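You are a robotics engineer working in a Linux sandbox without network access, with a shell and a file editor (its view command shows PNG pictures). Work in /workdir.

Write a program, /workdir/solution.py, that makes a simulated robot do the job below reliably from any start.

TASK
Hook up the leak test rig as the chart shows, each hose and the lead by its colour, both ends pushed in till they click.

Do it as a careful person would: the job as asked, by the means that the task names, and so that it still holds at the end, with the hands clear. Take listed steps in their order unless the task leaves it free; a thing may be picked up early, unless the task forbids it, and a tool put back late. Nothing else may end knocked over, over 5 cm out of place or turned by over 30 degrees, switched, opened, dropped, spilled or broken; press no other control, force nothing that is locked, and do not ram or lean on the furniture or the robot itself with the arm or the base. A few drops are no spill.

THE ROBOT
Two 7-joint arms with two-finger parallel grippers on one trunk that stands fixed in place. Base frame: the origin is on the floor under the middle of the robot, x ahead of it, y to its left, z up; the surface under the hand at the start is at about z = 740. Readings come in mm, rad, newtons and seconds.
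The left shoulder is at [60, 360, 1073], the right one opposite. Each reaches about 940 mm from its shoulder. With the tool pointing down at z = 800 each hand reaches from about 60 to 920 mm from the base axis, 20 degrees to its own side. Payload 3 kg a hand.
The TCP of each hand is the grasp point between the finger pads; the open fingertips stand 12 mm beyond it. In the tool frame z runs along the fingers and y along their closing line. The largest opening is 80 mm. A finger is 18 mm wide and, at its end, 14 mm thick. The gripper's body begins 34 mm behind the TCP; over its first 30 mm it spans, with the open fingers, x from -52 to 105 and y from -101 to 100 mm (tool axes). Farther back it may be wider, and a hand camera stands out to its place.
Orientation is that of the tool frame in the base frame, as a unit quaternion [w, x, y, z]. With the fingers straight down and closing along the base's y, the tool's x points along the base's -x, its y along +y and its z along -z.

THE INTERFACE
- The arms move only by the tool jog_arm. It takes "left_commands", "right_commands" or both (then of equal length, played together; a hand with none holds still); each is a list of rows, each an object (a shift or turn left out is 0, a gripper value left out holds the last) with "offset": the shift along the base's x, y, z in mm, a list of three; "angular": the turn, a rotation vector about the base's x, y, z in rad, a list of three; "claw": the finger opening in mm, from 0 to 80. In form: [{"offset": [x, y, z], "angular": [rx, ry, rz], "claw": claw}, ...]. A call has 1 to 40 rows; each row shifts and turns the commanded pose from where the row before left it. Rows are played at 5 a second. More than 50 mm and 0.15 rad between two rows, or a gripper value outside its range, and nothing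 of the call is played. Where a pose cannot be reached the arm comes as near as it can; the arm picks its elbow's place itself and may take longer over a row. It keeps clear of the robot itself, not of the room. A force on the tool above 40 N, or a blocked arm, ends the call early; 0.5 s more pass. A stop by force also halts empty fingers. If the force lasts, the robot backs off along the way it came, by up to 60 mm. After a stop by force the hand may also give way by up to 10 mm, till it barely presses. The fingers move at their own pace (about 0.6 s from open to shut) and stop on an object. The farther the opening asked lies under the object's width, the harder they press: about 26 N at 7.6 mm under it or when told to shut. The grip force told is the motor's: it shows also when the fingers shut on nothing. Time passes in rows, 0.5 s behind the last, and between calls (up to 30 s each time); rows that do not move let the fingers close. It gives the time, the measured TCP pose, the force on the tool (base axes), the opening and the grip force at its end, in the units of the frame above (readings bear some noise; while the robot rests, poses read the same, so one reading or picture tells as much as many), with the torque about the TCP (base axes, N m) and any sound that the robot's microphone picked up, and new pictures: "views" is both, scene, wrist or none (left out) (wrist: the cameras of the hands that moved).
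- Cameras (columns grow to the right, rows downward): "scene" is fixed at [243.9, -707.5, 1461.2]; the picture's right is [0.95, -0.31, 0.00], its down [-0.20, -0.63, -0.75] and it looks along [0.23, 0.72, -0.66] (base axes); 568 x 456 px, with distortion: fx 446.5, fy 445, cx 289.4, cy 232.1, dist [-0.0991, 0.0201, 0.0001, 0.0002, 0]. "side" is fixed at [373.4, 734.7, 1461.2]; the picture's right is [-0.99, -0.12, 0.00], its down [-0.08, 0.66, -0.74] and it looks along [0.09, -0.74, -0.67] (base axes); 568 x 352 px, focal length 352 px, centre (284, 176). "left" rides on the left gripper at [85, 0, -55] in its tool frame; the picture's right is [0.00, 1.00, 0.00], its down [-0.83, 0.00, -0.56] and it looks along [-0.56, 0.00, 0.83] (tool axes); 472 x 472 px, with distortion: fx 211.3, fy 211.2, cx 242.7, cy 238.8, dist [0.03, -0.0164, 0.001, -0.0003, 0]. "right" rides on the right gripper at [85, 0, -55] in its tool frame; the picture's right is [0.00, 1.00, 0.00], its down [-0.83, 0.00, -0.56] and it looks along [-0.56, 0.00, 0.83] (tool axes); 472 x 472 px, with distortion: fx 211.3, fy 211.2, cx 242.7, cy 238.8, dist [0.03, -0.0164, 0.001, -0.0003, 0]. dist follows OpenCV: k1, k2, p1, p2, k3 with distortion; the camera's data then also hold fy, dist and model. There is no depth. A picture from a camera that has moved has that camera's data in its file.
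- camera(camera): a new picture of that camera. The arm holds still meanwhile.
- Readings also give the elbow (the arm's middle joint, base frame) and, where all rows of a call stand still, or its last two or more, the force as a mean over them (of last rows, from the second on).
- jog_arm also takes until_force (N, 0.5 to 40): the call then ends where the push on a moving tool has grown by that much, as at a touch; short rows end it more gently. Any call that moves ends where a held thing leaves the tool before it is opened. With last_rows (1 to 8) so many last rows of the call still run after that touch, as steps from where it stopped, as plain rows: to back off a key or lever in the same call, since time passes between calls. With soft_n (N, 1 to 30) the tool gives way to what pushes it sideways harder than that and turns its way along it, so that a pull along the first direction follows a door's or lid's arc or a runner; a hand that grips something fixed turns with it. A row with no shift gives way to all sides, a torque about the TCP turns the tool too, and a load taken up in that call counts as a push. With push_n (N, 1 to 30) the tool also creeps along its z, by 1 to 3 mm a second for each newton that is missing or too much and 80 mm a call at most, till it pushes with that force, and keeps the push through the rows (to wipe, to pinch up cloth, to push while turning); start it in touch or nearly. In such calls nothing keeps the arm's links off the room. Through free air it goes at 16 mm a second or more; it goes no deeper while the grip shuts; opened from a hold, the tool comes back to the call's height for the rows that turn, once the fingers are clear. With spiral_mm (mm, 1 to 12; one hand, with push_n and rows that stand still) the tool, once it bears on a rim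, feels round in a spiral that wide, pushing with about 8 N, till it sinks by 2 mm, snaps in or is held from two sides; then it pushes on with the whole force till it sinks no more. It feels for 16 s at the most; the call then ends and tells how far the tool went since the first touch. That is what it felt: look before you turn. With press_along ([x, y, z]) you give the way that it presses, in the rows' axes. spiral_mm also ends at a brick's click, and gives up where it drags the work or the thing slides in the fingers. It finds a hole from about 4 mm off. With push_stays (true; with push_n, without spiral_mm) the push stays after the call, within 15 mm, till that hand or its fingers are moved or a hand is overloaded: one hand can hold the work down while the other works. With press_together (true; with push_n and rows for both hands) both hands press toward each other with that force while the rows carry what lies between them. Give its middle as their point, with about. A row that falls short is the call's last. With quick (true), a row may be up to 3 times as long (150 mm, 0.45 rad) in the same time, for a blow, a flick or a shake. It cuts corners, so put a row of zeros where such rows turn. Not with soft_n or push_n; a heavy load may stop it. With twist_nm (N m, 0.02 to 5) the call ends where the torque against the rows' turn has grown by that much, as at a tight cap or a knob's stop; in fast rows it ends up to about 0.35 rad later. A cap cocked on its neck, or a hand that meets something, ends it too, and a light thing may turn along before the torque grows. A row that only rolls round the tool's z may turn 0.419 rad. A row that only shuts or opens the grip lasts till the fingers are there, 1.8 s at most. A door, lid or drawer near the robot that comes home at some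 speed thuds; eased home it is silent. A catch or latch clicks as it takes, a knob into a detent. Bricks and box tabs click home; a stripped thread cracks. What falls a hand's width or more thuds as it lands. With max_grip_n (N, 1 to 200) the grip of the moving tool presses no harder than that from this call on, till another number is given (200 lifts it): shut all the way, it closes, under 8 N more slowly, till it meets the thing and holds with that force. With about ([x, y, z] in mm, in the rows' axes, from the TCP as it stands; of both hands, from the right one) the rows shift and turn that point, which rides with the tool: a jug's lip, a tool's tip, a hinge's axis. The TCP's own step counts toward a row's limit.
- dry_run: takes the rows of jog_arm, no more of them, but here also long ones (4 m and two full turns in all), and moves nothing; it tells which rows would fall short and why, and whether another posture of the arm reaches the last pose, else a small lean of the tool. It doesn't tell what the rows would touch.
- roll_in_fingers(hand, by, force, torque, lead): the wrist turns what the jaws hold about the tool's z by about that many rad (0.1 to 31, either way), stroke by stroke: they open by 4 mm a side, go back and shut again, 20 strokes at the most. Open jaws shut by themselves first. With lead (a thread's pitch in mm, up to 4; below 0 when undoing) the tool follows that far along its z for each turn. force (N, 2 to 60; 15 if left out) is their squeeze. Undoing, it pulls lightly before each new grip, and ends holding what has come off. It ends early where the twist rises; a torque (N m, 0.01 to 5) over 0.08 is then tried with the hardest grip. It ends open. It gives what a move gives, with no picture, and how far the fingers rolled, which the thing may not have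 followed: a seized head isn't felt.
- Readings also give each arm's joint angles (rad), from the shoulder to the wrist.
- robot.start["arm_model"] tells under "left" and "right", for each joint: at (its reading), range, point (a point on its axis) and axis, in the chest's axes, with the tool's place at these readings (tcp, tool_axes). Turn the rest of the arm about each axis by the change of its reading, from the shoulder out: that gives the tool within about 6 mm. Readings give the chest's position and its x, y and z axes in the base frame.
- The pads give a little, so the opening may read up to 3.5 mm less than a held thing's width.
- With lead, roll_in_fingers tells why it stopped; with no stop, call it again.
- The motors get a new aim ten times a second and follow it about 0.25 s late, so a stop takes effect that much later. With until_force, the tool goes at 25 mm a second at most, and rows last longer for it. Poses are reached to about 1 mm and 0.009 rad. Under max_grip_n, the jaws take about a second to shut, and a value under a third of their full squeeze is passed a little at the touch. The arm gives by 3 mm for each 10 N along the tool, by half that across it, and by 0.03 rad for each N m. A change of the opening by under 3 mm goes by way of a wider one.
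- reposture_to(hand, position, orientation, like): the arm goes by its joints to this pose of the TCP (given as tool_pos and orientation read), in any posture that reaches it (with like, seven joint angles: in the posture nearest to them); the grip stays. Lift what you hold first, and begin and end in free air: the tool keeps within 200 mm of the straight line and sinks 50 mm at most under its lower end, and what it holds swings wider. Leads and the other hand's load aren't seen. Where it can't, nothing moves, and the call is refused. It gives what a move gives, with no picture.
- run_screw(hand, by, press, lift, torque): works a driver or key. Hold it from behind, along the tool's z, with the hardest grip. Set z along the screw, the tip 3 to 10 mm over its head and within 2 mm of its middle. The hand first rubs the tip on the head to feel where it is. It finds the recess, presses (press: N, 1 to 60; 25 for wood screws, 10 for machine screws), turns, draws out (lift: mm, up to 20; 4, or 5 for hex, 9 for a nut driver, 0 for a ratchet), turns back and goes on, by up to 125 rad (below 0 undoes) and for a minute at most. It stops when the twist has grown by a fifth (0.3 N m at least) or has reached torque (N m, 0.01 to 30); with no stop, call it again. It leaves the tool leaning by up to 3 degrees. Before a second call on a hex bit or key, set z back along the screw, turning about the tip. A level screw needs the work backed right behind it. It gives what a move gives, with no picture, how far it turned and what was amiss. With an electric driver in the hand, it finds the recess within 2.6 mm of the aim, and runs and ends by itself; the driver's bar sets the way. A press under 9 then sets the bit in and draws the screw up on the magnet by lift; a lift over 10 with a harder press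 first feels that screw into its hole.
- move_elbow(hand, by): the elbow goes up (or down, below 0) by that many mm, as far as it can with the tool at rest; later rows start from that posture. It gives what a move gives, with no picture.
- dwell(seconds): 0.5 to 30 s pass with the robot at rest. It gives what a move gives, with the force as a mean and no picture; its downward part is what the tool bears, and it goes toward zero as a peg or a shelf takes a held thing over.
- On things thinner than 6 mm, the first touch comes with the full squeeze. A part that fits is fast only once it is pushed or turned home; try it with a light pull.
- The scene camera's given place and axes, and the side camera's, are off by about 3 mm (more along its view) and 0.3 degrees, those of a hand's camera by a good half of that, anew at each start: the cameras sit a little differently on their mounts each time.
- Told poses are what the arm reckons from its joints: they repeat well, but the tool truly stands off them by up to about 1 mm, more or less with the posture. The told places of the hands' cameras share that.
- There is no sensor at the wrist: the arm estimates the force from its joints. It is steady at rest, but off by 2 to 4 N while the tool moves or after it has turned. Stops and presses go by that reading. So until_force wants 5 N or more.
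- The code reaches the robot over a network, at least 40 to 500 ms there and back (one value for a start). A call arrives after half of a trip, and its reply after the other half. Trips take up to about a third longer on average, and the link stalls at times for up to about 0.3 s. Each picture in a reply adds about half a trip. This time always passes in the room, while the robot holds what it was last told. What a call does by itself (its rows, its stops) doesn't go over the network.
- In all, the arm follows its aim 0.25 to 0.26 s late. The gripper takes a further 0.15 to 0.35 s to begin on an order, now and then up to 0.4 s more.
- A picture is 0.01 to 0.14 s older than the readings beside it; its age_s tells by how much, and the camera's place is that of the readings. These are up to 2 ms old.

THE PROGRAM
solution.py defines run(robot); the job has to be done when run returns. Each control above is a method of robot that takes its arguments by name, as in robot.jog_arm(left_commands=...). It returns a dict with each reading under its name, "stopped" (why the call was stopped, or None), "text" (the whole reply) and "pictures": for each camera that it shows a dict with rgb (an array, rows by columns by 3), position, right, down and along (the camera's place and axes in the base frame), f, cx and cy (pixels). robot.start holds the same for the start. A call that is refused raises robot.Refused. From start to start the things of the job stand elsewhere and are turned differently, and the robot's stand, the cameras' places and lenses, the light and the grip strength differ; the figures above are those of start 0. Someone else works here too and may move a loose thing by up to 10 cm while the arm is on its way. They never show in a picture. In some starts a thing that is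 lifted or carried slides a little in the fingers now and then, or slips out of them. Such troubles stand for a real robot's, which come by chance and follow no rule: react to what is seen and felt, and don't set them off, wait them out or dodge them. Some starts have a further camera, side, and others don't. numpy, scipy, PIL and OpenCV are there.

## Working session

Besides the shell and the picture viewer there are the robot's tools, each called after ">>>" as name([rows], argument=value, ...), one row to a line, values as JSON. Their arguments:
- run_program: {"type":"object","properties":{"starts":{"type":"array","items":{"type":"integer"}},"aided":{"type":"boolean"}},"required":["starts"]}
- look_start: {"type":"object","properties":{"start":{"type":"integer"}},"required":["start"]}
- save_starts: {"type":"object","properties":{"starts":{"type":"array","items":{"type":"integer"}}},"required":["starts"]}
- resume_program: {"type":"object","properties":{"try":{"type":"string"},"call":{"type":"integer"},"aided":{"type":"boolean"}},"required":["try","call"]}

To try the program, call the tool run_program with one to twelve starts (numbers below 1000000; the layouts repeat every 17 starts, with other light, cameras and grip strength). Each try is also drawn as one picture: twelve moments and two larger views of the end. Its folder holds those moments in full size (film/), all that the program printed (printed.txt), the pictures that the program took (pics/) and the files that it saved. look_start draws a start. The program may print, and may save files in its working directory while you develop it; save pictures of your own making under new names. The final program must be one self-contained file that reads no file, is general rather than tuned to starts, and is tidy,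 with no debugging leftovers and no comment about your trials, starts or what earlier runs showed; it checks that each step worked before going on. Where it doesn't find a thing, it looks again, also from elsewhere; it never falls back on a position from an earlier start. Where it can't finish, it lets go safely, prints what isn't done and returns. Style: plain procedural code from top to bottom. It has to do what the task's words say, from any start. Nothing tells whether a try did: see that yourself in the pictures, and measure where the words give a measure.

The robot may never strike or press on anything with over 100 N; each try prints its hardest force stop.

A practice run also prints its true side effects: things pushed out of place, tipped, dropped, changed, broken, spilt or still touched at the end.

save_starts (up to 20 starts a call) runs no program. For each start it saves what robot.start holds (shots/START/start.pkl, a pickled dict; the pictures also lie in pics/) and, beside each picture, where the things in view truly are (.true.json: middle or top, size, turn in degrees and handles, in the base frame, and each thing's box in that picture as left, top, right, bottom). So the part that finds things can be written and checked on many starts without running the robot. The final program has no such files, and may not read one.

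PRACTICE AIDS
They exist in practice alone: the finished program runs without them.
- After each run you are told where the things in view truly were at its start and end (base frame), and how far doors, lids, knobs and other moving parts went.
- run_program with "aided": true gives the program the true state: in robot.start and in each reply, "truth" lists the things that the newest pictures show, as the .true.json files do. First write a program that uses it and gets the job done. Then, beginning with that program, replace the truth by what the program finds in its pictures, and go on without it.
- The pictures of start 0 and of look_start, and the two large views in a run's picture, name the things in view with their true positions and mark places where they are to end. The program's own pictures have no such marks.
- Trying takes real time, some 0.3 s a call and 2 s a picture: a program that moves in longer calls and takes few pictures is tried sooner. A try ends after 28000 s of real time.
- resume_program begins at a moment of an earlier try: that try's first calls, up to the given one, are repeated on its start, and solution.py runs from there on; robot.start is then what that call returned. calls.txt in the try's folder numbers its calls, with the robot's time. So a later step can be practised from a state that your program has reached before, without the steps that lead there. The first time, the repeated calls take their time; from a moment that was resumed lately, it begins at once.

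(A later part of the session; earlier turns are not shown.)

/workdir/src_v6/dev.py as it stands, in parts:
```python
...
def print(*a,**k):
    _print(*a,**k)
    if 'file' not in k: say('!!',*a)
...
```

>>> run_program(starts=[122,126,128,130,132,133,134,135,137,138,140,141])

```text
start 122: the program ran to its end; ended at 1773 s after 926 calls; force stops 1, the hardest at 40 N; side effects: none; picture: runs/029_start122/film.png
truly, at the start (base frame, mm): yellow hose middle [291.0, 92.0, 744.0]; yellow coupling middle [324.0, 335.0, 747.0], turned -25.0 degrees; yellow coupling middle [258.0, -150.0, 747.0], turned -153.0 degrees; red hose middle [293.0, -47.0, 745.0]; red coupling middle [258.0, 194.0, 747.0], turned 65.0 degrees; red coupling middle [299.0, -292.0, 747.0], turned -98.0 degrees; blue hose middle [435.0, 126.0, 745.0]; blue coupling middle [393.0, 367.0, 747.0], turned -116.0 degrees; blue coupling middle [491.0, -113.0, 748.0], turned 105.0 degrees; green hose middle [332.0, -129.0, 744.0]; green coupling middle [321.0, 116.0, 747.0], turned -74.0 degrees; green coupling middle [342.0, -373.0, 747.0], turned -65.0 degrees; black lead middle [462.0, -58.0, 743.0]; black plug middle [487.0, 182.0, 747.0], turned -93.0 degrees; black plug middle [433.0, -298.0, 747.0], turned -102.0 degrees; hook-up chart middle [724.0, -60.0, 920.0], turned -90.0 degrees
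truly, at the end (base frame, mm): yellow hose middle [387.0, 113.0, 772.0]; yellow coupling middle [499.0, 250.0, 790.0], turned 39.0 degrees; yellow coupling middle [499.0, -22.0, 790.0], turned 84.0 degrees; red hose middle [394.0, -224.0, 775.0]; red coupling middle [499.0, -70.0, 790.0], turned -81.0 degrees; red coupling middle [499.0, -377.0, 790.0], turned -139.0 degrees; blue hose middle [373.0, 81.0, 765.0]; blue coupling middle [499.0, 135.0, 790.0], turned -97.0 degrees; blue coupling middle [499.0, 26.0, 790.0], turned -67.0 degrees; green hose middle [378.0, -219.0, 767.0]; green coupling middle [499.0, -118.0, 790.0], turned -85.0 degrees; green coupling middle [499.0, -325.0, 790.0], turned 43.0 degrees; black lead middle [373.0, -218.0, 763.0]; black plug middle [497.0, -166.0, 790.0], turned 116.0 degrees; black plug middle [497.0, -273.0, 790.0], turned 40.0 degrees
Looking again: the right hand did not get where it should (it fell short)
Looking again: the right hand did not get where it should (stopped in row 3 (right hand): the arm was blocked (arm near the robot's body); the commanded pose is now the measured one)
All ten ends have clicked home as the chart shows.

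start 126: the program ran to its end; ended at 1303 s after 668 calls; force stops 0; side effects: none; picture: runs/029_start126/film.png
truly, at the start (base frame, mm): yellow hose middle [497.0, 142.0, 744.0]; yellow coupling middle [457.0, 384.0, 747.0], turned -64.0 degrees; yellow coupling middle [534.0, -100.0, 747.0], turned -103.0 degrees; red hose middle [497.0, -94.0, 744.0]; red coupling middle [467.0, 149.0, 747.0], turned -66.0 degrees; red coupling middle [530.0, -337.0, 747.0], turned -72.0 degrees; blue hose middle [558.0, 68.0, 744.0]; blue coupling middle [565.0, 312.0, 747.0], turned -143.0 degrees; blue coupling middle [583.0, -174.0, 748.0], turned 104.0 degrees; green hose middle [593.0, -18.0, 745.0]; green coupling middle [650.0, 220.0, 748.0], turned 77.0 degrees; green coupling middle [541.0, -258.0, 747.0], turned -76.0 degrees; black lead middle [631.0, 64.0, 743.0]; black plug middle [632.0, 307.0, 747.0], turned -104.0 degrees; black plug middle [626.0, -178.0, 747.0], turned -81.0 degrees; hook-up chart middle [918.0, -12.0, 920.0], turned -99.0 degrees
truly, at the end (base frame, mm): yellow hose middle [539.0, 263.0, 764.0]; yellow coupling middle [649.0, 400.0, 790.0], turned -54.0 degrees; yellow coupling middle [649.0, 129.0, 790.0], turned -18.0 degrees; red hose middle [545.0, -75.0, 774.0]; red coupling middle [649.0, 80.0, 790.0], turned 93.0 degrees; red coupling middle [649.0, -227.0, 790.0], turned -106.0 degrees; blue hose middle [523.0, 232.0, 766.0]; blue coupling middle [649.0, 285.0, 790.0], turned 105.0 degrees; blue coupling middle [649.0, 176.0, 790.0], turned -1.0 degrees; green hose middle [529.0, -79.0, 765.0]; green coupling middle [649.0, 32.0, 790.0], turned -125.0 degrees; green coupling middle [649.0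, -175.0, 790.0], turned 87.0 degrees; black lead middle [528.0, -79.0, 762.0]; black plug middle [646.0, -16.0, 790.0], turned -134.0 degrees; black plug middle [646.0, -123.0, 790.0], turned 6.0 degrees
Looking again: the right hand did not get where it should (stopped in row 5 (right hand): the force on the tool changed by as much as was asked; the commanded pose now lies on the row's line, as far along as the tool got)
All ten ends have clicked home as the chart shows.

start 128: the program ran to its end; ended at 889 s after 411 calls; force stops 1, the hardest at 40 N; side effects: none; picture: runs/029_start128/film.png
truly, at the start (base frame, mm): yellow hose middle [383.0, -10.0, 744.0]; yellow coupling middle [407.0, 234.0, 747.0], turned -72.0 degrees; yellow coupling middle [359.0, -254.0, 747.0], turned -140.0 degrees; red hose middle [444.0, -221.0, 744.0]; red coupling middle [411.0, 22.0, 747.0], turned -70.0 degrees; red coupling middle [473.0, -463.0, 747.0], turned -164.0 degrees; blue hose middle [462.0, -36.0, 744.0]; blue coupling middle [477.0, 206.0, 747.0], turned -175.0 degrees; blue coupling middle [475.0, -279.0, 747.0], turned -75.0 degrees; green hose middle [441.0, -153.0, 746.0]; green coupling middle [517.0, 78.0, 747.0], turned -5.0 degrees; green coupling middle [408.0, -394.0, 747.0], turned -97.0 degrees; black lead middle [555.0, 90.0, 743.0]; black plug middle [552.0, 333.0, 747.0], turned -106.0 degrees; black plug middle [558.0, -152.0, 747.0], turned -84.0 degrees; seals bin middle [963.0, 440.0, 1103.0], turned -90.0 degrees
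truly, at the end (base frame, mm): yellow hose middle [490.0, 163.0, 765.0]; yellow coupling middle [599.0, 300.0, 790.0], turned -78.0 degrees; yellow coupling middle [599.0, 28.0, 790.0], turned 60.0 degrees; red hose middle [498.0, -174.0, 766.0]; red coupling middle [599.0, -20.0, 790.0], turned -82.0 degrees; red coupling middle [599.0, -327.0, 790.0], turned -96.0 degrees; blue hose middle [520.0, 104.0, 803.0]; blue coupling middle [599.0, 185.0, 790.0], turned 155.0 degrees; blue coupling middle [599.0, 76.0, 790.0], turned 51.0 degrees; green hose middle [479.0, -168.0, 765.0]; green coupling middle [599.0, -68.0, 790.0], turned 154.0 degrees; green coupling middle [599.0, -275.0, 790.0], turned 76.0 degrees; black lead middle [472.0, -171.0, 766.0]; black plug middle [596.0, -116.0, 790.0], turned -159.0 degrees; black plug middle [597.0, -223.0, 790.0], turned 49.0 degrees
Looking again: the right hand did not get where it should (it fell short)
All ten ends have clicked home as the chart shows.

start 130: the program ran to its end; ended at 1634 s after 727 calls; force stops 0; side effects: none; picture: runs/029_start130/film.png
truly, at the start (base frame, mm): yellow hose middle [325.0, 76.0, 744.0]; yellow coupling middle [365.0, 318.0, 747.0], turned -76.0 degrees; yellow coupling middle [285.0, -166.0, 747.0], turned -144.0 degrees; red hose middle [406.0, -130.0, 744.0]; red coupling middle [382.0, 114.0, 747.0], turned -136.0 degrees; red coupling middle [432.0, -373.0, 747.0], turned -84.0 degrees; blue hose middle [462.0, -44.0, 744.0]; blue coupling middle [479.0, 201.0, 747.0], turned -160.0 degrees; blue coupling middle [447.0, -288.0, 747.0], turned -46.0 degrees; green hose middle [375.0, -243.0, 745.0]; green coupling middle [420.0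, -3.0, 748.0], turned 73.0 degrees; green coupling middle [353.0, -487.0, 747.0], turned -105.0 degrees; black lead middle [452.0, 45.0, 744.0]; black plug middle [434.0, 287.0, 747.0], turned -70.0 degrees; black plug middle [487.0, -195.0, 747.0], turned 140.0 degrees; hook-up chart middle [786.0, -80.0, 920.0], turned -101.0 degrees
truly, at the end (base frame, mm): yellow hose middle [389.0, 63.0, 764.0]; yellow coupling middle [499.0, 200.0, 790.0], turned 90.0 degrees; yellow coupling middle [499.0, -72.0, 790.0], turned 73.0 degrees; red hose middle [395.0, -274.0, 774.0]; red coupling middle [499.0, -120.0, 790.0], turned -170.0 degrees; red coupling middle [499.0, -427.0, 790.0], turned -101.0 degrees; blue hose middle [373.0, 33.0, 766.0]; blue coupling middle [499.0, 85.0, 790.0], turned -32.0 degrees; blue coupling middle [499.0, -24.0, 790.0], turned -87.0 degrees; green hose middle [378.0, -270.0, 766.0]; green coupling middle [499.0, -168.0, 790.0], turned -178.0 degrees; green coupling middle [499.0, -375.0, 790.0], turned 4.0 degrees; black lead middle [386.0, -288.0, 764.0]; black plug middle [496.0, -216.0, 790.0], turned 60.0 degrees; black plug middle [496.0, -323.0, 790.0], turned 73.0 degrees
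Looking again: the right hand did not get where it should (stopped in row 18 (right hand): the force on the tool changed by as much as was asked; the commanded pose now lies on the row's line, as far along as the tool got)
All ten ends have clicked home as the chart shows.

start 132: the program ran to its end; ended at 1060 s after 474 calls; force stops 0; side effects: none; picture: runs/029_start132/film.png
truly, at the start (base frame, mm): yellow hose middle [317.0, 60.0, 744.0]; yellow coupling middle [314.0, 305.0, 747.0], turned -66.0 degrees; yellow coupling middle [321.0, -185.0, 747.0], turned -134.0 degrees; red hose middle [378.0, -63.0, 744.0]; red coupling middle [374.0, 183.0, 747.0], turned -70.0 degrees; red coupling middle [381.0, -307.0, 747.0], turned -108.0 degrees; blue hose middle [471.0, 232.0, 745.0]; blue coupling middle [420.0, 471.0, 747.0], turned -171.0 degrees; blue coupling middle [514.0, -7.0, 747.0], turned -55.0 degrees; green hose middle [450.0, -96.0, 744.0]; green coupling middle [438.0, 149.0, 747.0], turned -79.0 degrees; green coupling middle [464.0, -340.0, 747.0], turned -76.0 degrees; black lead middle [485.0, 177.0, 743.0]; black plug middle [490.0, 408.0, 747.0], turned -19.0 degrees; black plug middle [466.0, -60.0, 747.0], turned -33.0 degrees; bungs bin middle [913.0, -430.0, 1103.0], turned -90.0 degrees
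truly, at the end (base frame, mm): yellow hose middle [437.0, 213.0, 772.0]; yellow coupling middle [549.0, 350.0, 790.0], turned -96.0 degrees; yellow coupling middle [549.0, 78.0, 790.0], turned -80.0 degrees; red hose middle [445.0, -124.0, 775.0]; red coupling middle [549.0, 30.0, 790.0], turned -94.0 degrees; red coupling middle [549.0, -277.0, 790.0], turned 61.0 degrees; blue hose middle [423.0, 182.0, 765.0]; blue coupling middle [549.0, 235.0, 790.0], turned 93.0 degrees; blue coupling middle [549.0, 126.0, 790.0], turned 78.0 degrees; green hose middle [428.0, -119.0, 766.0]; green coupling middle [549.0, -18.0, 790.0], turned 88.0 degrees; green coupling middle [549.0, -225.0, 790.0], turned 117.0 degrees; black lead middle [424.0, -127.0, 762.0]; black plug middle [547.0, -66.0, 790.0], turned 109.0 degrees; black plug middle [547.0, -173.0, 790.0], turned 75.0 degrees
All ten ends have clicked home as the chart shows.

start 133: the program ran to its end; ended at 871 s after 432 calls; force stops 1, the hardest at 40 N; side effects: none; picture: runs/029_start133/film.png
truly, at the start (base frame, mm): yellow hose middle [332.0, 136.0, 744.0]; yellow coupling middle [325.0, 381.0, 747.0], turned -64.0 degrees; yellow coupling middle [339.0, -109.0, 747.0], turned -137.0 degrees; red hose middle [362.0, -151.0, 744.0]; red coupling middle [350.0, 94.0, 747.0], turned -69.0 degrees; red coupling middle [373.0, -396.0, 747.0], turned -101.0 degrees; blue hose middle [425.0, 19.0, 744.0]; blue coupling middle [453.0, 262.0, 747.0], turned -149.0 degrees; blue coupling middle [396.0, -225.0, 747.0], turned -50.0 degrees; green hose middle [483.0, -196.0, 744.0]; green coupling middle [445.0, 46.0, 747.0], turned -70.0 degrees; green coupling middle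 [522.0, -438.0, 747.0], turned -64.0 degrees; black lead middle [523.0, -42.0, 743.0]; black plug middle [496.0, 199.0, 747.0], turned -100.0 degrees; black plug middle [550.0, -283.0, 747.0], turned -79.0 degrees; seals bin middle [913.0, 390.0, 1103.0], turned -90.0 degrees
truly, at the end (base frame, mm): yellow hose middle [437.0, 112.0, 771.0]; yellow coupling middle [549.0, 250.0, 790.0], turned -129.0 degrees; yellow coupling middle [549.0, -22.0, 790.0], turned 75.0 degrees; red hose middle [444.0, -223.0, 776.0]; red coupling middle [549.0, -70.0, 790.0], turned 97.0 degrees; red coupling middle [549.0, -376.0, 790.0], turned -112.0 degrees; blue hose middle [423.0, 81.0, 765.0]; blue coupling middle [549.0, 135.0, 790.0], turned 64.0 degrees; blue coupling middle [549.0, 26.0, 790.0], turned -58.0 degrees; green hose middle [429.0, -219.0, 765.0]; green coupling middle [549.0, -118.0, 790.0], turned 128.0 degrees; green coupling middle [549.0, -325.0, 790.0], turned -66.0 degrees; black lead middle [429.0, -190.0, 767.0]; black plug middle [546.0, -166.0, 790.0], turned -102.0 degrees; black plug middle [547.0, -273.0, 790.0], turned 4.0 degrees
Looking again: the right hand did not get where it should (stopped in row 18 (right hand): the force on the tool passed its limit at 40 N (the readings are from after the stop); the commanded pose is now the measured one)
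All ten ends have clicked home as the chart shows.

start 134: the program ran to its end; ended at 1039 s after 491 calls; force stops 0; side effects: none; picture: runs/029_start134/film.png
truly, at the start (base frame, mm): yellow hose middle [479.0, -98.0, 744.0]; yellow coupling middle [467.0, 147.0, 747.0], turned -64.0 degrees; yellow coupling middle [491.0, -342.0, 747.0], turned -132.0 degrees; red hose middle [459.0, -218.0, 744.0]; red coupling middle [454.0, 27.0, 747.0], turned -69.0 degrees; red coupling middle [463.0, -463.0, 747.0], turned -107.0 degrees; blue hose middle [574.0, 9.0, 745.0]; blue coupling middle [511.0, 245.0, 747.0], turned -124.0 degrees; blue coupling middle [631.0, -230.0, 748.0], turned 102.0 degrees; green hose middle [607.0, -234.0, 745.0]; green coupling middle [511.0, -13.0, 747.0], turned 25.0 degrees; green coupling middle [656.0, -473.0, 747.0], turned -90.0 degrees; black lead middle [607.0, -68.0, 743.0]; black plug middle [632.0, 173.0, 747.0], turned -136.0 degrees; black plug middle [581.0, -309.0, 747.0], turned -89.0 degrees; hook-up chart middle [900.0, -3.0, 920.0], turned -74.0 degrees
truly, at the end (base frame, mm): yellow hose middle [537.0, 112.0, 772.0]; yellow coupling middle [649.0, 250.0, 790.0], turned -84.0 degrees; yellow coupling middle [649.0, -22.0, 790.0], turned 81.0 degrees; red hose middle [544.0, -224.0, 775.0]; red coupling middle [649.0, -70.0, 790.0], turned 127.0 degrees; red coupling middle [649.0, -377.0, 790.0], turned 101.0 degrees; blue hose middle [523.0, 82.0, 765.0]; blue coupling middle [649.0, 135.0, 790.0], turned 93.0 degrees; blue coupling middle [649.0, 26.0, 790.0], turned -39.0 degrees; green hose middle [528.0, -221.0, 765.0]; green coupling middle [649.0, -118.0, 790.0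], turned 146.0 degrees; green coupling middle [649.0, -325.0, 790.0], turned -95.0 degrees; black lead middle [524.0, -228.0, 765.0]; black plug middle [646.0, -166.0, 790.0], turned 122.0 degrees; black plug middle [646.0, -273.0, 790.0], turned 69.0 degrees
All ten ends have clicked home as the chart shows.

start 135: the program ran to its end; ended at 989 s after 449 calls; force stops 0; side effects: none; picture: runs/029_start135/film.png
truly, at the start (base frame, mm): yellow hose middle [332.0, 52.0, 744.0]; yellow coupling middle [340.0, 297.0, 747.0], turned -69.0 degrees; yellow coupling middle [324.0, -193.0, 747.0], turned -136.0 degrees; red hose middle [384.0, 43.0, 744.0]; red coupling middle [389.0, 288.0, 747.0], turned -75.0 degrees; red coupling middle [379.0, -202.0, 747.0], turned -95.0 degrees; blue hose middle [422.0, 222.0, 744.0]; blue coupling middle [447.0, 466.0, 747.0], turned -141.0 degrees; blue coupling middle [411.0, -22.0, 747.0], turned -49.0 degrees; green hose middle [516.0, -37.0, 745.0]; green coupling middle [549.0, 205.0, 748.0], turned 83.0 degrees; green coupling middle [505.0, -281.0, 747.0], turned -26.0 degrees; black lead middle [516.0, 103.0, 743.0]; black plug middle [499.0, 343.0, 747.0], turned -173.0 degrees; black plug middle [522.0, -136.0, 747.0], turned -117.0 degrees; seals bin middle [913.0, 490.0, 1103.0], turned -90.0 degrees
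truly, at the end (base frame, mm): yellow hose middle [437.0, 213.0, 772.0]; yellow coupling middle [549.0, 350.0, 790.0], turned 108.0 degrees; yellow coupling middle [549.0, 78.0, 790.0], turned -140.0 degrees; red hose middle [448.0, -124.0, 765.0]; red coupling middle [549.0, 30.0, 790.0], turned -124.0 degrees; red coupling middle [549.0, -277.0, 790.0], turned 90.0 degrees; blue hose middle [423.0, 181.0, 765.0]; blue coupling middle [549.0, 235.0, 790.0], turned 147.0 degrees; blue coupling middle [549.0, 126.0, 790.0], turned 73.0 degrees; green hose middle [428.0, -118.0, 767.0]; green coupling middle [549.0, -18.0, 790.0], turned -107.0 degrees; green coupling middle [549.0, -225.0, 790.0], turned 80.0 degrees; black lead middle [423.0, -119.0, 763.0]; black plug middle [547.0, -66.0, 790.0], turned 146.0 degrees; black plug middle [547.0, -173.0, 790.0], turned 37.0 degrees
All ten ends have clicked home as the chart shows.

start 137: the program ran to its end; ended at 929 s after 422 calls; force stops 0; side effects: none; picture: runs/029_start137/film.png
truly, at the start (base frame, mm): yellow hose middle [435.0, 113.0, 744.0]; yellow coupling middle [445.0, 358.0, 747.0], turned -69.0 degrees; yellow coupling middle [425.0, -131.0, 747.0], turned -137.0 degrees; red hose middle [539.0, -203.0, 744.0]; red coupling middle [481.0, 34.0, 747.0], turned -150.0 degrees; red coupling middle [603.0, -438.0, 747.0], turned -141.0 degrees; blue hose middle [572.0, -96.0, 744.0]; blue coupling middle [544.0, 148.0, 747.0], turned -139.0 degrees; blue coupling middle [599.0, -339.0, 747.0], turned -34.0 degrees; green hose middle [525.0, -267.0, 745.0]; green coupling middle [545.0, -23.0, 747.0], turned 43.0 degrees; green coupling middle [537.0, -510.0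, 747.0], turned -53.0 degrees; black lead middle [630.0, 46.0, 743.0]; black plug middle [608.0, 287.0, 747.0], turned -101.0 degrees; black plug middle [651.0, -196.0, 747.0], turned -80.0 degrees
truly, at the end (base frame, mm): yellow hose middle [537.0, 113.0, 772.0]; yellow coupling middle [649.0, 250.0, 790.0], turned 88.0 degrees; yellow coupling middle [649.0, -22.0, 790.0], turned 72.0 degrees; red hose middle [544.0, -224.0, 775.0]; red coupling middle [649.0, -70.0, 790.0], turned 144.0 degrees; red coupling middle [649.0, -377.0, 790.0], turned 138.0 degrees; blue hose middle [523.0, 80.0, 765.0]; blue coupling middle [649.0, 135.0, 790.0], turned -140.0 degrees; blue coupling middle [649.0, 26.0, 790.0], turned 50.0 degrees; green hose middle [528.0, -220.0, 767.0]; green coupling middle [649.0, -118.0, 790.0], turned 116.0 degrees; green coupling middle [649.0, -325.0, 790.0], turned -84.0 degrees; black lead middle [526.0, -232.0, 763.0]; black plug middle [647.0, -166.0, 790.0], turned -104.0 degrees; black plug middle [647.0, -273.0, 790.0], turned -82.0 degrees
Looking again: the right hand did not get where it should (stopped in row 27 (right hand): the force on the tool changed by as much as was asked; the commanded pose now lies on the row's line, as far along as the tool got)
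All ten ends have clicked home as the chart shows.

start 138: the program ran to its end; ended at 1080 s after 558 calls; force stops 0; side effects: none; picture: runs/029_start138/film.png
truly, at the start (base frame, mm): yellow hose middle [418.0, -106.0, 744.0]; yellow coupling middle [403.0, 138.0, 747.0], turned -63.0 degrees; yellow coupling middle [432.0, -351.0, 747.0], turned -131.0 degrees; red hose middle [558.0, -326.0, 745.0]; red coupling middle [624.0, -89.0, 747.0], turned -103.0 degrees; red coupling middle [503.0, -564.0, 747.0], turned -88.0 degrees; blue hose middle [575.0, -26.0, 745.0]; blue coupling middle [623.0, 214.0, 747.0], turned -159.0 degrees; blue coupling middle [524.0, -266.0, 747.0], turned 14.0 degrees; green hose middle [482.0, -105.0, 744.0]; green coupling middle [449.0, 137.0, 747.0], turned -70.0 degrees; green coupling middle [515.0, -348.0, 747.0], turned -61.0 degrees; black lead middle [561.0, -69.0, 743.0]; black plug middle [545.0, 172.0, 747.0], turned -102.0 degrees; black plug middle [599.0, -308.0, 747.0], turned -71.0 degrees
truly, at the end (base frame, mm): yellow hose middle [537.0, 62.0, 772.0]; yellow coupling middle [649.0, 200.0, 790.0], turned -67.0 degrees; yellow coupling middle [649.0, -72.0, 790.0], turned -76.0 degrees; red hose middle [545.0, -273.0, 775.0]; red coupling middle [649.0, -120.0, 790.0], turned 95.0 degrees; red coupling middle [649.0, -427.0, 790.0], turned 79.0 degrees; blue hose middle [523.0, 31.0, 765.0]; blue coupling middle [649.0, 85.0, 790.0], turned 96.0 degrees; blue coupling middle [649.0, -24.0, 790.0], turned 24.0 degrees; green hose middle [528.0, -269.0, 767.0]; green coupling middle [649.0, -168.0, 790.0], turned -103.0 degrees; green coupling middle [649.0, -374.0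, 790.0], turned -79.0 degrees; black lead middle [524.0, -255.0, 763.0]; black plug middle [647.0, -216.0, 790.0], turned -128.0 degrees; black plug middle [647.0, -323.0, 790.0], turned 64.0 degrees
Looking again: the right hand did not get where it should (stopped in row 5 (right hand): the force on the tool changed by as much as was asked; the commanded pose now lies on the row's line, as far along as the tool got)
All ten ends have clicked home as the chart shows.

start 140: the program ran to its end; ended at 1025 s after 492 calls; force stops 0; side effects: none; picture: runs/029_start140/film.png
truly, at the start (base frame, mm): yellow hose middle [265.0, 170.0, 744.0]; yellow coupling middle [258.0, 414.0, 747.0], turned -65.0 degrees; yellow coupling middle [272.0, -75.0, 747.0], turned -133.0 degrees; red hose middle [337.0, 69.0, 744.0]; red coupling middle [313.0, 313.0, 747.0], turned -65.0 degrees; red coupling middle [361.0, -174.0, 747.0], turned -103.0 degrees; blue hose middle [434.0, 61.0, 744.0]; blue coupling middle [409.0, 305.0, 747.0], turned -102.0 degrees; blue coupling middle [462.0, -183.0, 747.0], turned -43.0 degrees; green hose middle [409.0, -69.0, 744.0]; green coupling middle [403.0, 176.0, 747.0], turned -76.0 degrees; green coupling middle [415.0, -314.0, 747.0], turned -67.0 degrees; black lead middle [479.0, 221.0, 743.0]; black plug middle [494.0, 463.0, 747.0], turned -107.0 degrees; black plug middle [499.0, -18.0, 747.0], turned -57.0 degrees; hook-up chart middle [756.0, 66.0, 920.0], turned -96.0 degrees
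truly, at the end (base frame, mm): yellow hose middle [387.0, 262.0, 772.0]; yellow coupling middle [499.0, 400.0, 790.0], turned -110.0 degrees; yellow coupling middle [499.0, 128.0, 790.0], turned 179.0 degrees; red hose middle [395.0, -75.0, 772.0]; red coupling middle [499.0, 80.0, 790.0], turned 56.0 degrees; red coupling middle [499.0, -227.0, 790.0], turned 102.0 degrees; blue hose middle [373.0, 230.0, 765.0]; blue coupling middle [499.0, 285.0, 790.0], turned 82.0 degrees; blue coupling middle [499.0, 176.0, 790.0], turned 71.0 degrees; green hose middle [379.0, -71.0, 764.0]; green coupling middle [499.0, 32.0, 790.0], turned 86.0 degrees; green coupling middle [499.0, -175.0, 790.0], turned 93.0 degrees; black lead middle [371.0, -69.0, 767.0]; black plug middle [496.0, -16.0, 790.0], turned 107.0 degrees; black plug middle [496.0, -123.0, 790.0], turned -22.0 degrees
All ten ends have clicked home as the chart shows.

start 141: the program ran to its end; ended at 1243 s after 627 calls; force stops 0; side effects: none; picture: runs/029_start141/film.png
truly, at the start (base frame, mm): yellow hose middle [419.0, 103.0, 744.0]; yellow coupling middle [405.0, 347.0, 747.0], turned -50.0 degrees; yellow coupling middle [435.0, -142.0, 748.0], turned 95.0 degrees; red hose middle [543.0, -288.0, 744.0]; red coupling middle [540.0, -43.0, 747.0], turned -67.0 degrees; red coupling middle [518.0, -531.0, 747.0], turned -140.0 degrees; blue hose middle [431.0, -73.0, 744.0]; blue coupling middle [478.0, 168.0, 747.0], turned -142.0 degrees; blue coupling middle [383.0, -313.0, 747.0], turned -100.0 degrees; green hose middle [581.0, -209.0, 744.0]; green coupling middle [577.0, 35.0, 747.0], turned -71.0 degrees; green coupling middle [594.0, -454.0, 747.0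], turned -83.0 degrees; black lead middle [512.0, -74.0, 743.0]; black plug middle [566.0, 160.0, 747.0], turned -113.0 degrees; black plug middle [409.0, -291.0, 747.0], turned -126.0 degrees; seals bin middle [963.0, 390.0, 1103.0], turned -90.0 degrees
truly, at the end (base frame, mm): yellow hose middle [487.0, 112.0, 772.0]; yellow coupling middle [599.0, 250.0, 790.0], turned 94.0 degrees; yellow coupling middle [599.0, -22.0, 790.0], turned -63.0 degrees; red hose middle [497.0, -222.0, 768.0]; red coupling middle [599.0, -70.0, 790.0], turned -63.0 degrees; red coupling middle [599.0, -377.0, 790.0], turned 158.0 degrees; blue hose middle [473.0, 82.0, 765.0]; blue coupling middle [599.0, 135.0, 790.0], turned 79.0 degrees; blue coupling middle [599.0, 26.0, 790.0], turned -50.0 degrees; green hose middle [479.0, -218.0, 765.0]; green coupling middle [599.0, -118.0, 790.0], turned 127.0 degrees; green coupling middle [599.0, -325.0, 790.0], turned 48.0 degrees; black lead middle [472.0, -214.0, 766.0]; black plug middle [597.0, -166.0, 790.0], turned 134.0 degrees; black plug middle [597.0, -273.0, 790.0], turned 77.0 degrees
Looking again: the fingers do not get down far enough
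Looking again: the right hand did not get where it should (it fell short)
All ten ends have clicked home as the chart shows.
```

```bash
cd /workdir; cmp solution.py sol_final1.py && echo same; ls runs/029_start128/film; cut -c1-60 v/r_d.txt | awk '$3!=10 || $9<10'; wc -l v/r_d.txt
```

```text
same
00_0s.png
01_29s.png
02_75s.png
03_101s.png
04_142s.png
05_202s.png
06_270s.png
07_382s.png
08_478s.png
09_594s.png
10_834s.png
11_889s.png
155: plugged 8 steps 25 cpu 124 edge -999 o=[509, -13]  red.
157: plugged 10 steps 20 cpu 49 edge -3 o=[559, 87]  gre.pin
159: plugged 10 steps 25 cpu 83 edge -6 o=[509, 87]  bla.pre
160: plugged 10 steps 22 cpu 56 edge -74 o=[659, -63]  red.g
166: plugged 10 steps 24 cpu 55 edge 6 o=[609, 37]  yel.grip
171: plugged 8 steps 36 cpu 117 edge -999 o=[509, -63]  bla.
179: plugged 10 steps 31 cpu 87 edge -83 o=[709, -63]  gre.g
180: plugged 10 steps 33 cpu 107 edge 2 o=[659, 87]  bla.gri
188: plugged 8 steps 18 cpu 40 edge 34 o=[659, 37]  gre.grip
192: plugged 10 steps 23 cpu 61 edge 5 o=[609, -13]  gre.gri
195: plugged 10 steps 21 cpu 41 edge 6 o=[609, 87]  bla.grip
50 v/r_d.txt
```

View /workdir/runs/029_start128/film.png

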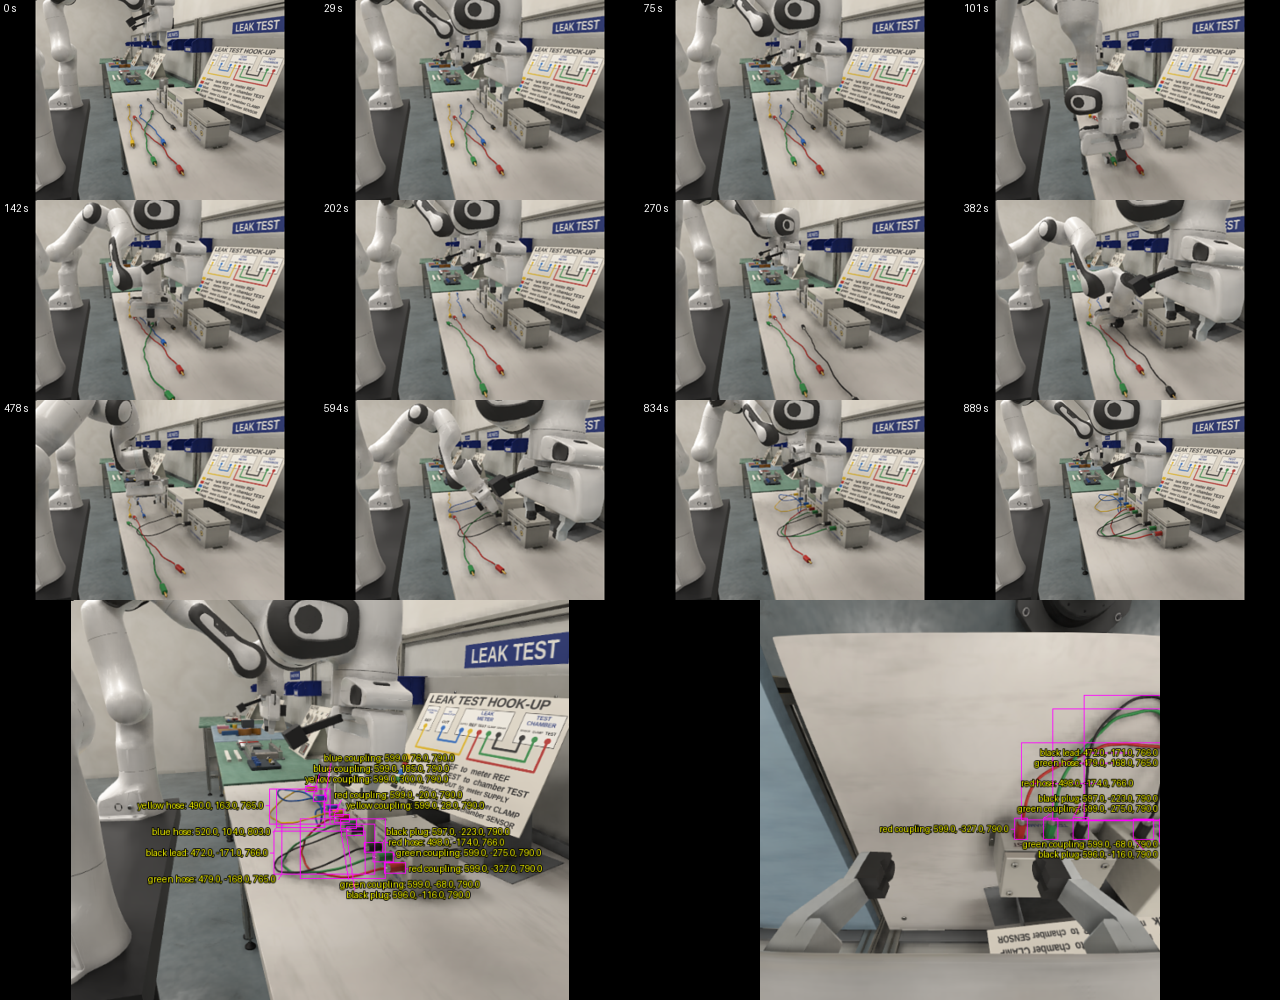

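```bash
cd /workdir && cmp solution.py sol_final1.py && echo "identical to tested build" && wc -l solution.py && python3 -c "import ast,sys; t=ast.parse(open('solution.py').read()); print([n.names[0].name if isinstance(n,ast.Import) else n.module for n in t.body if isinstance(n,(ast.Import,ast.ImportFrom))]); print('run' in [n.name for n in t.body if isinstance(n,ast.FunctionDef)])" && grep -nE "open\(|pickle|imread|imwrite|np\.load|truth|debug|DEBUG" solution.py; ls -d runs/029*
```

```text
identical to tested build
1514 solution.py
['collections', 'itertools', 'types', 'cv2', 'numpy', 'scipy', 'scipy.sparse', 'scipy.sparse.csgraph', 'scipy.spatial.transform']
True
runs/029_start122
runs/029_start126
runs/029_start128
runs/029_start130
runs/029_start132
runs/029_start133
runs/029_start134
runs/029_start135
runs/029_start137
runs/029_start138
runs/029_start140
runs/029_start141
```

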